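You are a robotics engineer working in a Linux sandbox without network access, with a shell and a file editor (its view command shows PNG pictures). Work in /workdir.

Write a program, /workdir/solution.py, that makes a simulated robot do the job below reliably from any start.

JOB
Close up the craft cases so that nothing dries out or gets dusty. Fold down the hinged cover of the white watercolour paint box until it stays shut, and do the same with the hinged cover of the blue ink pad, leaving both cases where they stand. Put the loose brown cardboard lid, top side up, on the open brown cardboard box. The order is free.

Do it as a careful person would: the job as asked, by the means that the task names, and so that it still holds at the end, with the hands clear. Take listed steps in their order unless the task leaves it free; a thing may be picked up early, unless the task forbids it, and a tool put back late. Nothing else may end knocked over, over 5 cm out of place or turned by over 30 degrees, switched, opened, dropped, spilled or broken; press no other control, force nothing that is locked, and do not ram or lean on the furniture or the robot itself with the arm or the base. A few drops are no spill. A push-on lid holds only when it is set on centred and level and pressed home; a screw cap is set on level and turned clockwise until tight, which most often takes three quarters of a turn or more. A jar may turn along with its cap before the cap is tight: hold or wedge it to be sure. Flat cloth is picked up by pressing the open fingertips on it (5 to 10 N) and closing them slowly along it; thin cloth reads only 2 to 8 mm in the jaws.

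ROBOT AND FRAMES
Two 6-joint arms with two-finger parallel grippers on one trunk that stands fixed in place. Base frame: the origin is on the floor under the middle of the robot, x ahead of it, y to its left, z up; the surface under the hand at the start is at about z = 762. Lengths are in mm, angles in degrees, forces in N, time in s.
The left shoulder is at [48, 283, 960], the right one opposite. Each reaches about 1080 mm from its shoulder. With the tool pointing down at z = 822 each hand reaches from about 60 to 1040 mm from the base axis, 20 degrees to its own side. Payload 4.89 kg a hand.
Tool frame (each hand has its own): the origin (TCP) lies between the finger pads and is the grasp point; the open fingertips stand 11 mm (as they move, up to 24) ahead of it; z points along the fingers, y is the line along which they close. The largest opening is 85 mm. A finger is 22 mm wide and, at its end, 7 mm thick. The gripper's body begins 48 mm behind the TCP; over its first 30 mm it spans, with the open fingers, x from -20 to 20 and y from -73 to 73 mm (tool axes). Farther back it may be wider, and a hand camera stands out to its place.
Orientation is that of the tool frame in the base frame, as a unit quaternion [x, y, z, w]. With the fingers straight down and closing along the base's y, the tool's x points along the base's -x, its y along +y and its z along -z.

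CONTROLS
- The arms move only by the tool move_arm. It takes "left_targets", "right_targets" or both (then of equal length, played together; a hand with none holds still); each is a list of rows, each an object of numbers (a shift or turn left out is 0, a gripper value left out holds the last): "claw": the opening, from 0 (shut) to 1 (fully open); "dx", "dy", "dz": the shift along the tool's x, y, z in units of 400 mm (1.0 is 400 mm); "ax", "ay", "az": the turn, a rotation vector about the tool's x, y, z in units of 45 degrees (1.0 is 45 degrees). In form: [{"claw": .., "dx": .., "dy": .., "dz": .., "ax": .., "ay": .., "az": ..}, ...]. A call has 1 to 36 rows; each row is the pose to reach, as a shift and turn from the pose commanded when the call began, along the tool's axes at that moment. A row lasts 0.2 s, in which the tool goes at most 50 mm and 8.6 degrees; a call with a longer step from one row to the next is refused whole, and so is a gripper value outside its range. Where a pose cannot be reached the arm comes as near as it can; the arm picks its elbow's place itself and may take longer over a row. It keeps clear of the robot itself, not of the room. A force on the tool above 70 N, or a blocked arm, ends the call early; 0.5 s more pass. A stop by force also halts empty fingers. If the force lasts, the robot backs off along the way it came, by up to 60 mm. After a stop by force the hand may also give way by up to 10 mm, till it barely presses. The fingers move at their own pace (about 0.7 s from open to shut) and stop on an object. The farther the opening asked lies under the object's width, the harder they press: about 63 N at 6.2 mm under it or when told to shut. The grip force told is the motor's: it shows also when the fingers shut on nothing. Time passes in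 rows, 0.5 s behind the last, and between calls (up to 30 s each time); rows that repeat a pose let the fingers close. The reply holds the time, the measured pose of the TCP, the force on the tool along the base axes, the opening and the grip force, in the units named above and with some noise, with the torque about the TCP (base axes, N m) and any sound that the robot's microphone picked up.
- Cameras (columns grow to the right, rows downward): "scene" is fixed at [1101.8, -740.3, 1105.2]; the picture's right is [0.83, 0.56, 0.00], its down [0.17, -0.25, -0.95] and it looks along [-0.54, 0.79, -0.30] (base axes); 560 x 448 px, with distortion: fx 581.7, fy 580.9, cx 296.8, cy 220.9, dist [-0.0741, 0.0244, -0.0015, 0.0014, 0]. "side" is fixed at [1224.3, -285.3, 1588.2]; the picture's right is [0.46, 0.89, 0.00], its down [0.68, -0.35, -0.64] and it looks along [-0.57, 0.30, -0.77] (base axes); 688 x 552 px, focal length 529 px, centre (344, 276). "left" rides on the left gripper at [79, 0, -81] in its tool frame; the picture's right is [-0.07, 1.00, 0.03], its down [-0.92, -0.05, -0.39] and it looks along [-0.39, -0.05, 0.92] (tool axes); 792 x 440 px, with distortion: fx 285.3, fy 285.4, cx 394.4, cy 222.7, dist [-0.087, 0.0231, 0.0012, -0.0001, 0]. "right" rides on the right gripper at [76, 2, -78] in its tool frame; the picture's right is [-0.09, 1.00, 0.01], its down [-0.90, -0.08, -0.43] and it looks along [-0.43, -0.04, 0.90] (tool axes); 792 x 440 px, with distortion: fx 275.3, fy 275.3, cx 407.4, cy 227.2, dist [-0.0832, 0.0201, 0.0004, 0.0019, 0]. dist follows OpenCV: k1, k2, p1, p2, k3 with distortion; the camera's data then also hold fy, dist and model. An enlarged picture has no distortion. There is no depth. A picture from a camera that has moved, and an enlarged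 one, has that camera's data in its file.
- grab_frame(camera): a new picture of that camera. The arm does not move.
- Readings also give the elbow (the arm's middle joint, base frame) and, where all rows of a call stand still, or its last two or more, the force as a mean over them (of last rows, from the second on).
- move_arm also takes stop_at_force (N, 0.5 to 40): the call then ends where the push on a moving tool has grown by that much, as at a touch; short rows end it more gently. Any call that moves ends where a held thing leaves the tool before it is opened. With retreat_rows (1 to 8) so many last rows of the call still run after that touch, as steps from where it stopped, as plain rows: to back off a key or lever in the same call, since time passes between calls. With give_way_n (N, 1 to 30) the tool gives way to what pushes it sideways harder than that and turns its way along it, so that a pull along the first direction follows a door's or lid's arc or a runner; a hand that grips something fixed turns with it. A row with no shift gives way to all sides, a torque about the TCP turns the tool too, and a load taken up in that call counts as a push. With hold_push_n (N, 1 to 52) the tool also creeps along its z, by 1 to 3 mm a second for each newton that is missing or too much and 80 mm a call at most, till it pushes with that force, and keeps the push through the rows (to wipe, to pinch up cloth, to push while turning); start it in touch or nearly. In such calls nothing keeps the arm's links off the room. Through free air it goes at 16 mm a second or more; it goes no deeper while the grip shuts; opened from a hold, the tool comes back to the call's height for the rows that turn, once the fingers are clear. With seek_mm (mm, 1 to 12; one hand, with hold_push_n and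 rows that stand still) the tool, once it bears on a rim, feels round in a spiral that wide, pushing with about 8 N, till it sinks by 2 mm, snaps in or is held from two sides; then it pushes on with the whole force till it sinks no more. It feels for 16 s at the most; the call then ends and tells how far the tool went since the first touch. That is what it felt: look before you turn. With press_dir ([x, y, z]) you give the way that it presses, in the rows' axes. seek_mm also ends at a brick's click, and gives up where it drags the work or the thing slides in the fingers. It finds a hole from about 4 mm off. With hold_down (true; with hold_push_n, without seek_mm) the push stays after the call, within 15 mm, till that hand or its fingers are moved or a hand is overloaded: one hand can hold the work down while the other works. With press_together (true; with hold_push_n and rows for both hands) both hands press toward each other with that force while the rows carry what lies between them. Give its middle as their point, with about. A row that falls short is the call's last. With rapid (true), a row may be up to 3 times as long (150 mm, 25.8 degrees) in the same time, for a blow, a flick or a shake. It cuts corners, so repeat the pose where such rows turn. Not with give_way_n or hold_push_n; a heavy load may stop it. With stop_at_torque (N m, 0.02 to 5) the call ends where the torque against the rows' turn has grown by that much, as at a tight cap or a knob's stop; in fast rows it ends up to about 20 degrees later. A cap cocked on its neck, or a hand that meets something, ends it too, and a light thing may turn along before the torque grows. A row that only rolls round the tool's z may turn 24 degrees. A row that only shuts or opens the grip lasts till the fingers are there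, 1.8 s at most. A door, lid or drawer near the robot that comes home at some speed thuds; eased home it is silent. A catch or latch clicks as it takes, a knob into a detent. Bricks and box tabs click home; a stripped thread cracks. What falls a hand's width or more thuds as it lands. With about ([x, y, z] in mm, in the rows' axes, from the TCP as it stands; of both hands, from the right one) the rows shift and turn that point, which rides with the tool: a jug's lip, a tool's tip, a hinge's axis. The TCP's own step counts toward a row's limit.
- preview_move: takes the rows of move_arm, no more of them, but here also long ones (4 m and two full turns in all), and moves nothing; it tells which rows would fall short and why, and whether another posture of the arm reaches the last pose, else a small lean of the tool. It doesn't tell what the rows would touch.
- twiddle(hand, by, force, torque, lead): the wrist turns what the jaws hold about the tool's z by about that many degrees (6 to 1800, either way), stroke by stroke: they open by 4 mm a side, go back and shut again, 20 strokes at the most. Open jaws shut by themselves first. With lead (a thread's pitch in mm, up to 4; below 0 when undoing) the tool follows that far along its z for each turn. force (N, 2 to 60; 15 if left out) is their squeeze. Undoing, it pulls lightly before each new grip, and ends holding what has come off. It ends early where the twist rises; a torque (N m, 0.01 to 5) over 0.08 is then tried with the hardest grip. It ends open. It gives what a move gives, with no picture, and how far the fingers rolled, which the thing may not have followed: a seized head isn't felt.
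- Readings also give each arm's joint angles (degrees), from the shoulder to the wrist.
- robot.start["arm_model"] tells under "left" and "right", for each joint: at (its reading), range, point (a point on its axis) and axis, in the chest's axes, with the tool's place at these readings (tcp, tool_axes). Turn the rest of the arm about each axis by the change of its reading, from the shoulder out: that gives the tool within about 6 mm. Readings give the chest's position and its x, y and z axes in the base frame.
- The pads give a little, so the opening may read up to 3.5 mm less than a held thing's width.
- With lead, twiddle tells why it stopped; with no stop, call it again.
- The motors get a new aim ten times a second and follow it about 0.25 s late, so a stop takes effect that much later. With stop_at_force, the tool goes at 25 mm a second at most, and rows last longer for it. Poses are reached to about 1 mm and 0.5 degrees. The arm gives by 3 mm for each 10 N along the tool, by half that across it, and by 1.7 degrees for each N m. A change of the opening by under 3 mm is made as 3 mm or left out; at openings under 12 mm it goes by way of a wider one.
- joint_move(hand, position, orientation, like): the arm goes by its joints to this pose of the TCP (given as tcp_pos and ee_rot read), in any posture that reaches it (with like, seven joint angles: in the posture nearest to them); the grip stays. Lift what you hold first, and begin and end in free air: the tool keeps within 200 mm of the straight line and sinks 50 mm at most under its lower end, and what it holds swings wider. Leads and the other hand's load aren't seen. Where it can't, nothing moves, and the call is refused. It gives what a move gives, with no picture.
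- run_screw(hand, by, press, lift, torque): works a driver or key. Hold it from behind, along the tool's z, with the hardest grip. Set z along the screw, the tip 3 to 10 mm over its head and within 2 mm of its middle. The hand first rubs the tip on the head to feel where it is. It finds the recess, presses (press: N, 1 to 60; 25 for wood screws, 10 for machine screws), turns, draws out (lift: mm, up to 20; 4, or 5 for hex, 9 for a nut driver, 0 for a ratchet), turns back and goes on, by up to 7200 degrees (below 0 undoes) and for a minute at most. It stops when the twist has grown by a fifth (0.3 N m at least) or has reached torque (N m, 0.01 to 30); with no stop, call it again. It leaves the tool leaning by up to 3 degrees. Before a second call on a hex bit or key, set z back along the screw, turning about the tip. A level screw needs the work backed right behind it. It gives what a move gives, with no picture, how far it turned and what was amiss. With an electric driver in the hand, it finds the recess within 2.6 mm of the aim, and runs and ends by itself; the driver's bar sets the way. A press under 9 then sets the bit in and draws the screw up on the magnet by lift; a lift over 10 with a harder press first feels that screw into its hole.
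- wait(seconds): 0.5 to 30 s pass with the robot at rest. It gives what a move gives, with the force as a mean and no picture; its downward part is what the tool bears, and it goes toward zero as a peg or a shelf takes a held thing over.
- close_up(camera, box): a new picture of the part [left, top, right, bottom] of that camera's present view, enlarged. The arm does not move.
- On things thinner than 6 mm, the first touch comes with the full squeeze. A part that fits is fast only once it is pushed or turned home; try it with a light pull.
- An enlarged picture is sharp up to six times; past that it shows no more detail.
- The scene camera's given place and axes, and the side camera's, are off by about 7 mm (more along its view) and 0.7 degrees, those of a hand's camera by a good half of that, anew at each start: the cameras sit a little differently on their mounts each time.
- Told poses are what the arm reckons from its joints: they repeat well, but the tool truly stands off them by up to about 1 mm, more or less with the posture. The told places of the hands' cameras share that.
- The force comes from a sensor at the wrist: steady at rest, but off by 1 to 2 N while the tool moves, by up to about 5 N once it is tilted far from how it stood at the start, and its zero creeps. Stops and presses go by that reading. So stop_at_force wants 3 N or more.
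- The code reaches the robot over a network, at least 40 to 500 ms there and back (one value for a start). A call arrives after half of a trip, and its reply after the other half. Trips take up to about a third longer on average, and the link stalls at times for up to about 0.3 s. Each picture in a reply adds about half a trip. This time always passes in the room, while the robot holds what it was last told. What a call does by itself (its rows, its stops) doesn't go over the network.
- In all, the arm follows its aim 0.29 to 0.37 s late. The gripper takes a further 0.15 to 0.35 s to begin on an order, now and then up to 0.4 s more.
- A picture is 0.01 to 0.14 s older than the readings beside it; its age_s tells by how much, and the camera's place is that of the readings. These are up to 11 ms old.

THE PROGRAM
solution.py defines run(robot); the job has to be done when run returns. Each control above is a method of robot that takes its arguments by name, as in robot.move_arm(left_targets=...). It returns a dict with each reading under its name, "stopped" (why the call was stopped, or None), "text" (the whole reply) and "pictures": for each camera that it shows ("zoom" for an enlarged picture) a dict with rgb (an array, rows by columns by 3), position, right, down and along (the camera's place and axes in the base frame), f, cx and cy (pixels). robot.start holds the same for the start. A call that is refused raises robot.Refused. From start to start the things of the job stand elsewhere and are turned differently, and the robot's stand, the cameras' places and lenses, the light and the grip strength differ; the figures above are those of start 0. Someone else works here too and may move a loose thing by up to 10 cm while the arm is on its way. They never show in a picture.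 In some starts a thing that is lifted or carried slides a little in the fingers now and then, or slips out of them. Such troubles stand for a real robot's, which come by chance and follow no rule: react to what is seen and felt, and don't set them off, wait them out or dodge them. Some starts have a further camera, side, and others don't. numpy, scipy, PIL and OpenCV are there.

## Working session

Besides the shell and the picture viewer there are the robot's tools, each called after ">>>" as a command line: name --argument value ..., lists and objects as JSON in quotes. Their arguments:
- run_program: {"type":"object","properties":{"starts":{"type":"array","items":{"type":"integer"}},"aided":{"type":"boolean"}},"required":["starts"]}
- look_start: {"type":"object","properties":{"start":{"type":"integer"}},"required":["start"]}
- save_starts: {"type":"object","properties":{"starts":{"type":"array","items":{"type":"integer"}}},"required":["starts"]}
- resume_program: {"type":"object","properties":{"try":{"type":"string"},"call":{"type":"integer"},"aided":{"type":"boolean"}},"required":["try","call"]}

Start 0 reads:
time: 0.0
left_tcp_pos: [646.5, 234.0, 1033.4]
left_ee_rot: [0.0, 1.0, 0.0, 0.001]
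left_contact_force: [0.0, 0.0, 0.0]
left_moment: [0.0, 0.0, 0.0]
left_opening: 85.2
left_finger_force: 0.0
left_joint angles: [5.0, 16.3, 0.0, 87.4, 103.8, 90.0, 5.0]
left_elbow: [178.0, 403.0, 1368.2]
right_tcp_pos: [613.8, -380.0, 1071.5]
right_ee_rot: [0.002, 1.0, 0.001, 0.002]
right_contact_force: [0.0, 0.0, 0.0]
right_moment: [0.0, 0.0, 0.0]
right_opening: 85.2
right_finger_force: 0.0
right_joint angles: [-9.9, 7.1, 0.0, 93.0, 100.2, 89.9, -9.7]
right_elbow: [113.1, -422.1, 1382.0]
chest position: [0.1, -0.0, 959.9]
chest axes: [[1.0, -0.0005, 0.0], [0.0005, 1.0, 0.0], [0.0, 0.0, 1.0]]
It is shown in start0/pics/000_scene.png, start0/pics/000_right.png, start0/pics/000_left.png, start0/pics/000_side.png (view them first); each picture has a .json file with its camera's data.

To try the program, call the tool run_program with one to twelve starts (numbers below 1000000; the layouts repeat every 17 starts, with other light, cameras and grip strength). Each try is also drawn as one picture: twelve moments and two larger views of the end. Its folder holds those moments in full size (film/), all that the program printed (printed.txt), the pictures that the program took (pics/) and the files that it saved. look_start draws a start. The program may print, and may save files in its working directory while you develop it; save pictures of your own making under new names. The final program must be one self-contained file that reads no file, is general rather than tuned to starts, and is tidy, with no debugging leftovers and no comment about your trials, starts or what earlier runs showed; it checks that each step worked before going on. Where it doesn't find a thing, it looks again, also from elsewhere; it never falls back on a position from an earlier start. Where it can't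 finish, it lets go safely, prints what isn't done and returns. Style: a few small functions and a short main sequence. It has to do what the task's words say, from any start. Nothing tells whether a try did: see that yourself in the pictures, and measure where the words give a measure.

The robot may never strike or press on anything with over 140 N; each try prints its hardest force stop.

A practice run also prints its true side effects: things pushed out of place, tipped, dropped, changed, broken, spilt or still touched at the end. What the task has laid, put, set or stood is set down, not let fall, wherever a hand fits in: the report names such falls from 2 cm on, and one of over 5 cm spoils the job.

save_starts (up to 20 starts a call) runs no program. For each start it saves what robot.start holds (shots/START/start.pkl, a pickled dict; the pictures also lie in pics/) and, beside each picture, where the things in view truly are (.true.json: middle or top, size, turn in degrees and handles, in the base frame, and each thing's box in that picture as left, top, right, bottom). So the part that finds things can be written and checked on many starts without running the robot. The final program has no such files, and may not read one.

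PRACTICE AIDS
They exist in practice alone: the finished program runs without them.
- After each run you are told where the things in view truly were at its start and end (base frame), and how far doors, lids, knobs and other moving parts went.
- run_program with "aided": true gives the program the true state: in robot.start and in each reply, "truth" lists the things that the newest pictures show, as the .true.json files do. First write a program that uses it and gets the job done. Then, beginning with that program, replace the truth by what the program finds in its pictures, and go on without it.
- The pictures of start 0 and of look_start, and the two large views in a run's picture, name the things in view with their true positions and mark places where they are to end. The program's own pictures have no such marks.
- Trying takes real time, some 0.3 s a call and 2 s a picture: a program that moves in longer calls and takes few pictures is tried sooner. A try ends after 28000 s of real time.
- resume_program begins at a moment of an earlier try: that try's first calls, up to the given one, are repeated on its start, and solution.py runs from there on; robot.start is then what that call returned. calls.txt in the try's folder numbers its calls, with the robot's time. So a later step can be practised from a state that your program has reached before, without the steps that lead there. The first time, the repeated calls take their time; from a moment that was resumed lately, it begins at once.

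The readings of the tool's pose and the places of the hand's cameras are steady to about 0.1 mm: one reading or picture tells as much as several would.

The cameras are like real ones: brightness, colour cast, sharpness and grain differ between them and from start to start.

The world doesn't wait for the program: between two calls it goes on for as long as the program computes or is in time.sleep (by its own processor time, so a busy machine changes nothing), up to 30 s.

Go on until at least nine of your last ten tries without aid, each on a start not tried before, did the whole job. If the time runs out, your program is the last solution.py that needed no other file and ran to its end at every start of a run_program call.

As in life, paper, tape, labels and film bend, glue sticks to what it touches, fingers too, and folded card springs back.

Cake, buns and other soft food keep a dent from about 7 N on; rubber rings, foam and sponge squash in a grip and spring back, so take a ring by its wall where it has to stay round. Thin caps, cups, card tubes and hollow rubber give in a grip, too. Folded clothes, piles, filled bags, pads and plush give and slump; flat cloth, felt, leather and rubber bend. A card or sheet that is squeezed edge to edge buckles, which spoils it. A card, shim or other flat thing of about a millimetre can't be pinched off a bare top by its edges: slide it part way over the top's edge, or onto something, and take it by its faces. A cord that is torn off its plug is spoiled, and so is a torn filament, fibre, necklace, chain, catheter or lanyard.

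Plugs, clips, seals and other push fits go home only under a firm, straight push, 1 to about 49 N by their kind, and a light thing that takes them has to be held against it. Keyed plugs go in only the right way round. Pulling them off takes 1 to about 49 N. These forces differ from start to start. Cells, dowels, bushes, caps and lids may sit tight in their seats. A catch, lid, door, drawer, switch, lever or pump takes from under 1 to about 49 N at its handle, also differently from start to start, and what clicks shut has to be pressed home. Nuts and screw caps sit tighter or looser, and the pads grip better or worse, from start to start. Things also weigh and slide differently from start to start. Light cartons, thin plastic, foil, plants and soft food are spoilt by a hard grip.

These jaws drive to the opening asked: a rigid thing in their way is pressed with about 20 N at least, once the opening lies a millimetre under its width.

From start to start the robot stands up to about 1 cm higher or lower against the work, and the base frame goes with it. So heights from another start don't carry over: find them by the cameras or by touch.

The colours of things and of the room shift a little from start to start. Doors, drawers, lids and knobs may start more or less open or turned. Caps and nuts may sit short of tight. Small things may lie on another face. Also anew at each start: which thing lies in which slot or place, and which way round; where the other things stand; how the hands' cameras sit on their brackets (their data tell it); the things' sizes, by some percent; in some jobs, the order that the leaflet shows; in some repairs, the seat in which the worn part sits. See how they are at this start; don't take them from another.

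```bash
cd /workdir; ls -laR . | head -50; cat start0/pics/*.json; nproc; free -g; python3 -c "import cv2,scipy,numpy;print(cv2.__version__,scipy.__version__,numpy.__version__)"; pip list 2>/dev/null
```

```text
.:
total 16
drwxr-xr-x  4 agent agent 4096 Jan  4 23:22 .
drwxr-xr-x 22 root  root  4096 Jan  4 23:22 ..
drwxr-xr-x  2 agent agent 4096 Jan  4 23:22 pics
drwxr-xr-x  3 agent agent 4096 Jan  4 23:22 start0

./pics:
total 8
drwxr-xr-x 2 agent agent 4096 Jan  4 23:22 .
drwxr-xr-x 4 agent agent 4096 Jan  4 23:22 ..

./start0:
total 12
drwxr-xr-x 3 agent agent 4096 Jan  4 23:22 .
drwxr-xr-x 4 agent agent 4096 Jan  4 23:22 ..
drwxr-xr-x 2 agent agent 4096 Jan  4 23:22 pics

./start0/pics:
total 1632
drwxr-xr-x 2 agent agent   4096 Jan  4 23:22 .
drwxr-xr-x 3 agent agent   4096 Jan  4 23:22 ..
-rw-r--r-- 1 agent agent    272 Jan  1  1970 000_left.json
-rw-r--r-- 1 agent agent 406328 Jan  1  1970 000_left.png
-rw-r--r-- 1 agent agent    277 Jan  1  1970 000_right.json
-rw-r--r-- 1 agent agent 399651 Jan  1  1970 000_right.png
-rw-r--r-- 1 agent agent    276 Jan  1  1970 000_scene.json
-rw-r--r-- 1 agent agent 363935 Jan  1  1970 000_scene.png
-rw-r--r-- 1 agent agent    194 Jan  1  1970 000_side.json
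-rw-r--r-- 1 agent agent 469180 Jan  1  1970 000_side.png
{"position": [568.1, 235.4, 1116.2], "right": [0.0675, 0.9973, -0.0284], "down": [0.917, -0.0508, 0.3955], "along": [0.393, -0.0527, -0.918], "f": 285.3, "cx": 394.4, "cy": 222.7, "fy": 285.4, "dist": [-0.087, 0.0231, 0.0012, -0.0001, 0], "model": "radial", "age_s": 0.02}{"position": [537.1, -377.8, 1149.7], "right": [0.0939, 0.9956, -0.0051], "down": [0.8961, -0.0823, 0.4362], "along": [0.4338, -0.0456, -0.8999], "f": 275.3, "cx": 407.4, "cy": 227.2, "fy": 275.3, "dist": [-0.0832, 0.0201, 0.0004, 0.0019, 0], "model": "radial", "age_s": 0.024}{"position": [1101.8, -740.3, 1105.2], "right": [0.8262, 0.5633, 0.0], "down": [0.1675, -0.2456, -0.9548], "along": [-0.5379, 0.7889, -0.2973], "f": 581.7, "cx": 296.8, "cy": 220.9, "fy": 580.9, "dist": [-0.0741, 0.0244, -0.0015, 0.0014, 0], "model": "radial", "age_s": 0.041}{"position": [1224.3, -285.3, 1588.2], "right": [0.46, 0.8879, 0.0], "down": [0.6797, -0.3521, -0.6435], "along": [-0.5714, 0.296, -0.7654], "f": 528.7, "cx": 344.0, "cy": 276.0, "age_s": 0.023}2
               total        used        free      shared  buff/cache   available
Mem:               3           0           3           0           0           3
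Swap:              0           0           0
4.12.0 1.16.1 2.3.5
```

View /workdir/start0/pics/000_scene.png

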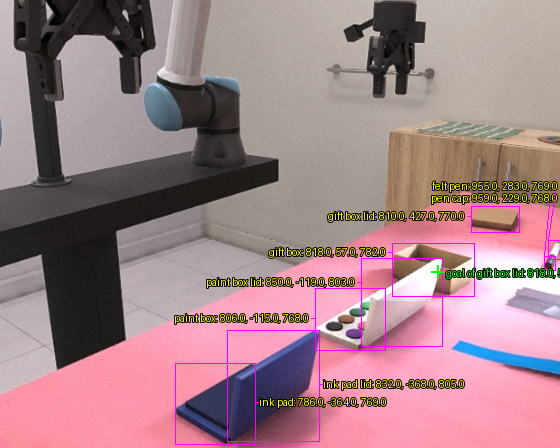

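View /workdir/start0/pics/000_side.png

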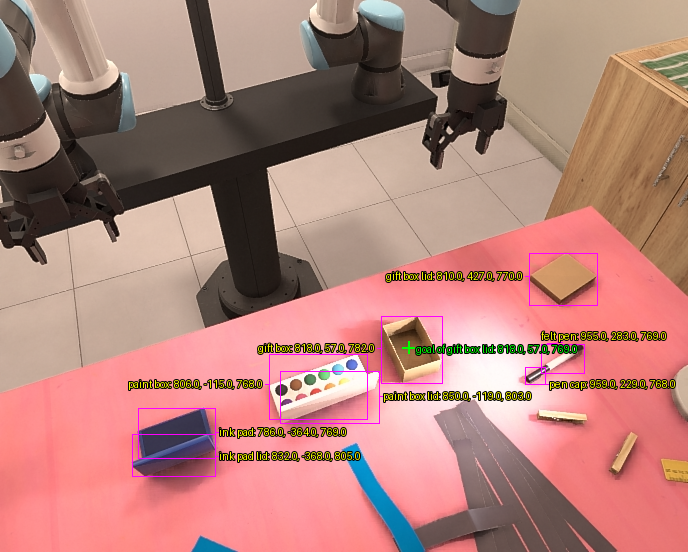

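View /workdir/start0/pics/000_left.png

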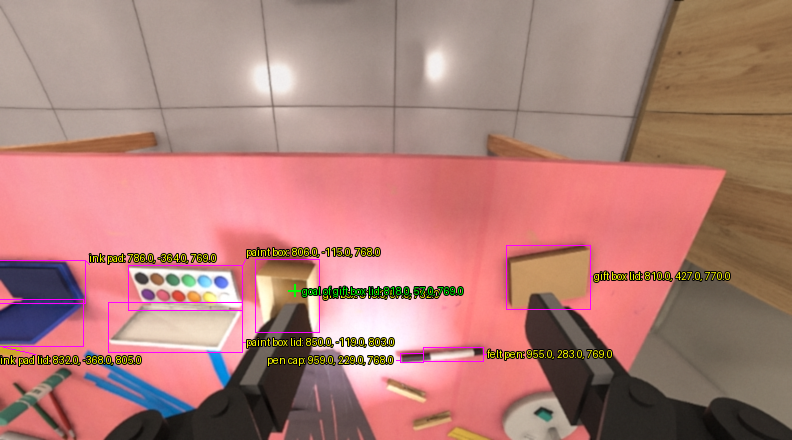

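View /workdir/start0/pics/000_right.png

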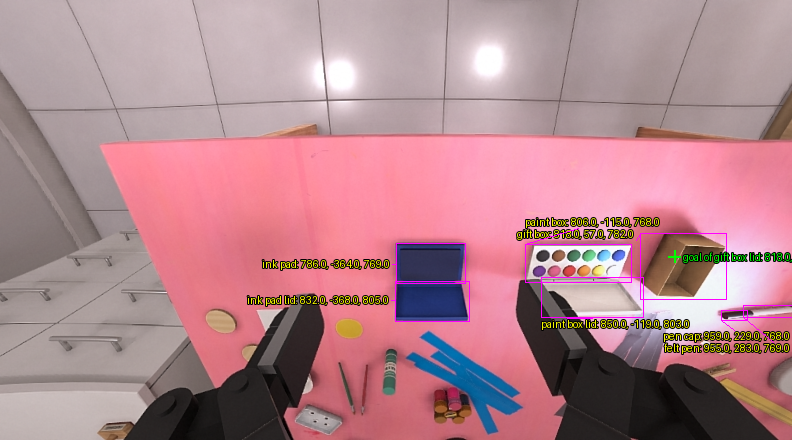

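>>> save_starts --starts '[0,1,2,3,4,5,6,7,8,9,10,11,12,13,14,15,16]'

```text
shots/0: start.pkl, pics/000_scene.true.json, pics/000_right.true.json, pics/000_left.true.json, pics/000_side.true.json
shots/1: start.pkl, pics/000_scene.true.json, pics/000_right.true.json, pics/000_left.true.json, pics/000_side.true.json
shots/2: start.pkl, pics/000_scene.true.json, pics/000_right.true.json, pics/000_left.true.json, pics/000_side.true.json
shots/3: start.pkl, pics/000_scene.true.json, pics/000_right.true.json, pics/000_left.true.json, pics/000_side.true.json
shots/4: start.pkl, pics/000_scene.true.json, pics/000_right.true.json, pics/000_left.true.json, pics/000_side.true.json
shots/5: start.pkl, pics/000_scene.true.json, pics/000_right.true.json, pics/000_left.true.json, pics/000_side.true.json
shots/6: start.pkl, pics/000_scene.true.json, pics/000_right.true.json, pics/000_left.true.json, pics/000_side.true.json
shots/7: start.pkl, pics/000_scene.true.json, pics/000_right.true.json, pics/000_left.true.json, pics/000_side.true.json
shots/8: start.pkl, pics/000_scene.true.json, pics/000_right.true.json, pics/000_left.true.json, pics/000_side.true.json
shots/9: start.pkl, pics/000_scene.true.json, pics/000_right.true.json, pics/000_left.true.json, pics/000_side.true.json
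shots/10: start.pkl, pics/000_scene.true.json, pics/000_right.true.json, pics/000_left.true.json, pics/000_side.true.json
shots/11: start.pkl, pics/000_scene.true.json, pics/000_right.true.json, pics/000_left.true.json, pics/000_side.true.json
shots/12: start.pkl, pics/000_scene.true.json, pics/000_right.true.json, pics/000_left.true.json, pics/000_side.true.json
shots/13: start.pkl, pics/000_scene.true.json, pics/000_right.true.json, pics/000_left.true.json, pics/000_side.true.json
shots/14: start.pkl, pics/000_scene.true.json, pics/000_right.true.json, pics/000_left.true.json, pics/000_side.true.json
shots/15: start.pkl, pics/000_scene.true.json, pics/000_right.true.json, pics/000_left.true.json, pics/000_side.true.json
shots/16: start.pkl, pics/000_scene.true.json, pics/000_right.true.json, pics/000_left.true.json, pics/000_side.true.json
```

```bash
cd /workdir; ls -R shots/0 shots/1; cat shots/0/pics/000_side.true.json; echo; python3 -c "
import pickle
d=pickle.load(open('shots/0/start.pkl','rb'))
for k,v in d.items():
    if k=='pictures':
        for c,p in v.items(): print(c,{a:(b if a!='rgb' else b.shape) for a,b in p.items()})
    else: print(k,repr(v))
"
```

```text
shots/0:
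pics
start.pkl

shots/0/pics:
000_left.json
000_left.png
000_left.true.json
000_right.json
000_right.png
000_right.true.json
000_scene.json
000_scene.png
000_scene.true.json
000_side.json
000_side.png
000_side.true.json

shots/1:
pics
start.pkl

shots/1/pics:
000_left.json
000_left.png
000_left.true.json
000_right.json
000_right.png
000_right.true.json
000_scene.json
000_scene.png
000_scene.true.json
000_side.json
000_side.png
000_side.true.json
{"time_s": 0.0, "things": [{"name": "gift box lid", "centre": [810.0, 427.0, 770.0], "size": [108.0, 78.0, 16.0], "yaw": -83.0, "tilt": 0, "foot_top_z": [762.0, 778.0], "box": [529, 253, 597, 305]}, {"name": "gift box", "centre": [818.0, 57.0, 782.0], "size": [100.0, 70.0, 40.0], "yaw": -8.0, "tilt": 0, "foot_top_z": [762.0, 802.0], "box": [381, 316, 442, 383]}, {"name": "ink pad lid", "centre": [832.0, -368.0, 805.0], "handles": [[837.0, -369.0, 841.0]], "moves": "turns", "axis": [0.08, 1.0, 0.0], "pivot": [820.0, -367.0, 770.0], "now": 100.2, "shut_open": [0.0, 180.0], "box": [132, 434, 215, 476]}, {"name": "paint box lid", "centre": [850.0, -119.0, 803.0], "handles": [[855.0, -119.0, 836.0]], "moves": "turns", "axis": [0.08, 1.0, 0.0], "pivot": [839.0, -118.0, 771.0], "now": 100.5, "shut_open": [0.0, 180.0], "box": [280, 371, 379, 423]}, {"name": "ink pad", "centre": [786.0, -364.0, 769.0], "size": [110.0, 74.0, 14.0], "yaw": -95.0, "tilt": 0, "foot_top_z": [762.0, 776.0], "box": [138, 408, 215, 458]}, {"name": "pen cap", "centre": [959.0, 229.0, 768.0], "size": [13.0, 15.0, 36.0], "yaw": -176.0, "tilt": 90, "foot_top_z": [758.0, 778.0], "box": [525, 367, 545, 384]}, {"name": "felt pen", "centre": [955.0, 283.0, 769.0], "size": [12.0, 12.0, 125.0], "yaw": -176.0, "tilt": 90, "foot_top_z": [760.0, 777.0], "box": [541, 344, 584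, 373]}, {"name": "paint box", "centre": [806.0, -115.0, 768.0], "size": [166.0, 70.0, 11.0], "yaw": -95.0, "tilt": 0, "foot_top_z": [762.0, 774.0], "box": [269, 354, 367, 419]}]}
stopped None
text 'time: 0.0\nleft_tcp_pos: [646.5, 234.0, 1033.4]\nleft_ee_rot: [0.0, 1.0, 0.0, 0.001]\nleft_contact_force: [0.0, 0.0, 0.0]\nleft_moment: [0.0, 0.0, 0.0]\nleft_opening: 85.2\nleft_finger_force: 0.0\nleft_joint angles: [5.0, 16.3, 0.0, 87.4, 103.8, 90.0, 5.0]\nleft_elbow: [178.0, 403.0, 1368.2]\nright_tcp_pos: [613.8, -380.0, 1071.5]\nright_ee_rot: [0.002, 1.0, 0.001, 0.002]\nright_contact_force: [0.0, 0.0, 0.0]\nright_moment: [0.0, 0.0, 0.0]\nright_opening: 85.2\nright_finger_force: 0.0\nright_joint angles: [-9.9, 7.1, 0.0, 93.0, 100.2, 89.9, -9.7]\nright_elbow: [113.1, -422.1, 1382.0]\nchest position: [0.1, -0.0, 959.9]\nchest axes: [[1.0, -0.0005, 0.0], [0.0005, 1.0, 0.0], [0.0, 0.0, 1.0]]'
time 0.0
left_tcp_pos [646.5, 234.0, 1033.4]
left_ee_rot [0.0, 1.0, 0.0, 0.001]
left_contact_force [0.0, 0.0, 0.0]
left_moment [0.0, 0.0, 0.0]
left_opening 85.2
left_finger_force 0.0
left_joint angles [5.0, 16.3, 0.0, 87.4, 103.8, 90.0, 5.0]
left_elbow [178.0, 403.0, 1368.2]
right_tcp_pos [613.8, -380.0, 1071.5]
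right_ee_rot [0.002, 1.0, 0.001, 0.002]
right_contact_force [0.0, 0.0, 0.0]
right_moment [0.0, 0.0, 0.0]
right_opening 85.2
right_finger_force 0.0
right_joint angles [-9.9, 7.1, 0.0, 93.0, 100.2, 89.9, -9.7]
right_elbow [113.1, -422.1, 1382.0]
chest position [0.1, -0.0, 959.9]
chest axes [[1.0, -0.0005, 0.0], [0.0005, 1.0, 0.0], [0.0, 0.0, 1.0]]
scene {'position': array([1101.8, -740.3, 1105.2]), 'right': array([0.8262, 0.5633, 0.    ]), 'down': array([ 0.1675, -0.2456, -0.9548]), 'along': array([-0.5379,  0.7889, -0.2973]), 'f': 581.7, 'cx': 296.8, 'cy': 220.9, 'fy': 580.9, 'dist': array([-0.0741,  0.0244, -0.0015,  0.0014,  0.    ]), 'model': 'radial', 'age_s': 0.041, 'rgb': (448, 560, 3)}
right {'position': array([ 537.1, -377.8, 1149.7]), 'right': array([ 0.0939,  0.9956, -0.0051]), 'down': array([ 0.8961, -0.0823,  0.4362]), 'along': array([ 0.4338, -0.0456, -0.8999]), 'f': 275.3, 'cx': 407.4, 'cy': 227.2, 'fy': 275.3, 'dist': array([-0.0832,  0.0201,  0.0004,  0.0019,  0.    ]), 'model': 'radial', 'age_s': 0.024, 'rgb': (440, 792, 3)}
left {'position': array([ 568.1,  235.4, 1116.2]), 'right': array([ 0.0675,  0.9973, -0.0284]), 'down': array([ 0.917 , -0.0508,  0.3955]), 'along': array([ 0.393 , -0.0527, -0.918 ]), 'f': 285.3, 'cx': 394.4, 'cy': 222.7, 'fy': 285.4, 'dist': array([-0.087 ,  0.0231,  0.0012, -0.0001,  0.    ]), 'model': 'radial', 'age_s': 0.02, 'rgb': (440, 792, 3)}
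side {'position': array([1224.3, -285.3, 1588.2]), 'right': array([0.46  , 0.8879, 0.    ]), 'down': array([ 0.6797, -0.3521, -0.6435]), 'along': array([-0.5714,  0.296 , -0.7654]), 'f': 528.7, 'cx': 344.0, 'cy': 276.0, 'age_s': 0.023, 'rgb': (552, 688, 3)}
arm_model {'left': {'at': [4.99, 16.27, 0.0, 87.41, 103.79, 90.02, 4.98], 'range': [[-170.0, 170.0], [-95.0, 112.0], [0.0, 0.0], [2.0, 164.0], [-66.0, 273.0], [-170.0, 170.0], [-175.0, 175.0]], 'point': [[60.0, 420.0, 0.0], [48.0, 282.5, 0.0], [48.0, 282.5, 0.0], [178.0, 402.7, 408.0], [557.5, 369.6, 315.2], [546.4, 243.0, 315.2], [646.2, 234.4, 215.4]], 'axis': [[0.0, 0.0, -1.0], [0.0869, 0.9962, 0.0], [0.0, 0.0, 0.0], [0.0869, 0.9962, 0.0], [-0.0869, -0.9962, 0.0], [0.9962, -0.0869, 0.0017], [-0.0017, -0.0002, 1.0]], 'slides': [False, False, False, False, False, False, False], 'tcp': [646.5, 234.4, 73.3], 'tool_axes': [[-1.0, 0.0002, -0.0017], [0.0002, 1.0, 0.0002], [0.0017, 0.0002, -1.0]]}, 'right': {'at': [-9.87, 7.08, 0.0, 92.98, 100.2, 89.86, -9.66], 'range': [[-170.0, 170.0], [-95.0, 112.0], [0.0, 0.0], [2.0, 164.0], [-66.0, 273.0], [-170.0, 170.0], [-175.0, 175.0]], 'point': [[60.0, -420.0, 0.0], [83.7, -284.0, 0.0], [83.7, -284.0, 0.0], [112.8, -422.1, 421.8], [493.1, -488.2, 353.3], [514.8, -363.1, 353.3], [613.6, -380.0, 253.6]], 'axis': [[0.0, 0.0, 1.0], [0.1714, 0.9852, 0.0], [0.0, 0.0, 0.0], [0.1714, 0.9852, 0.0], [-0.1714, -0.9852, 0.0], [-0.9852, 0.1714, -0.0025], [0.0029, 0.0019, -1.0]], 'slides': [False, False, False, False, False, False, False], 'tcp': [614.1, -379.8, 111.5], 'tool_axes': [[-1.0, 0.0036, -0.0029], [0.0036, 1.0, 0.0019], [0.0029, 0.0019, -1.0]]}}
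```

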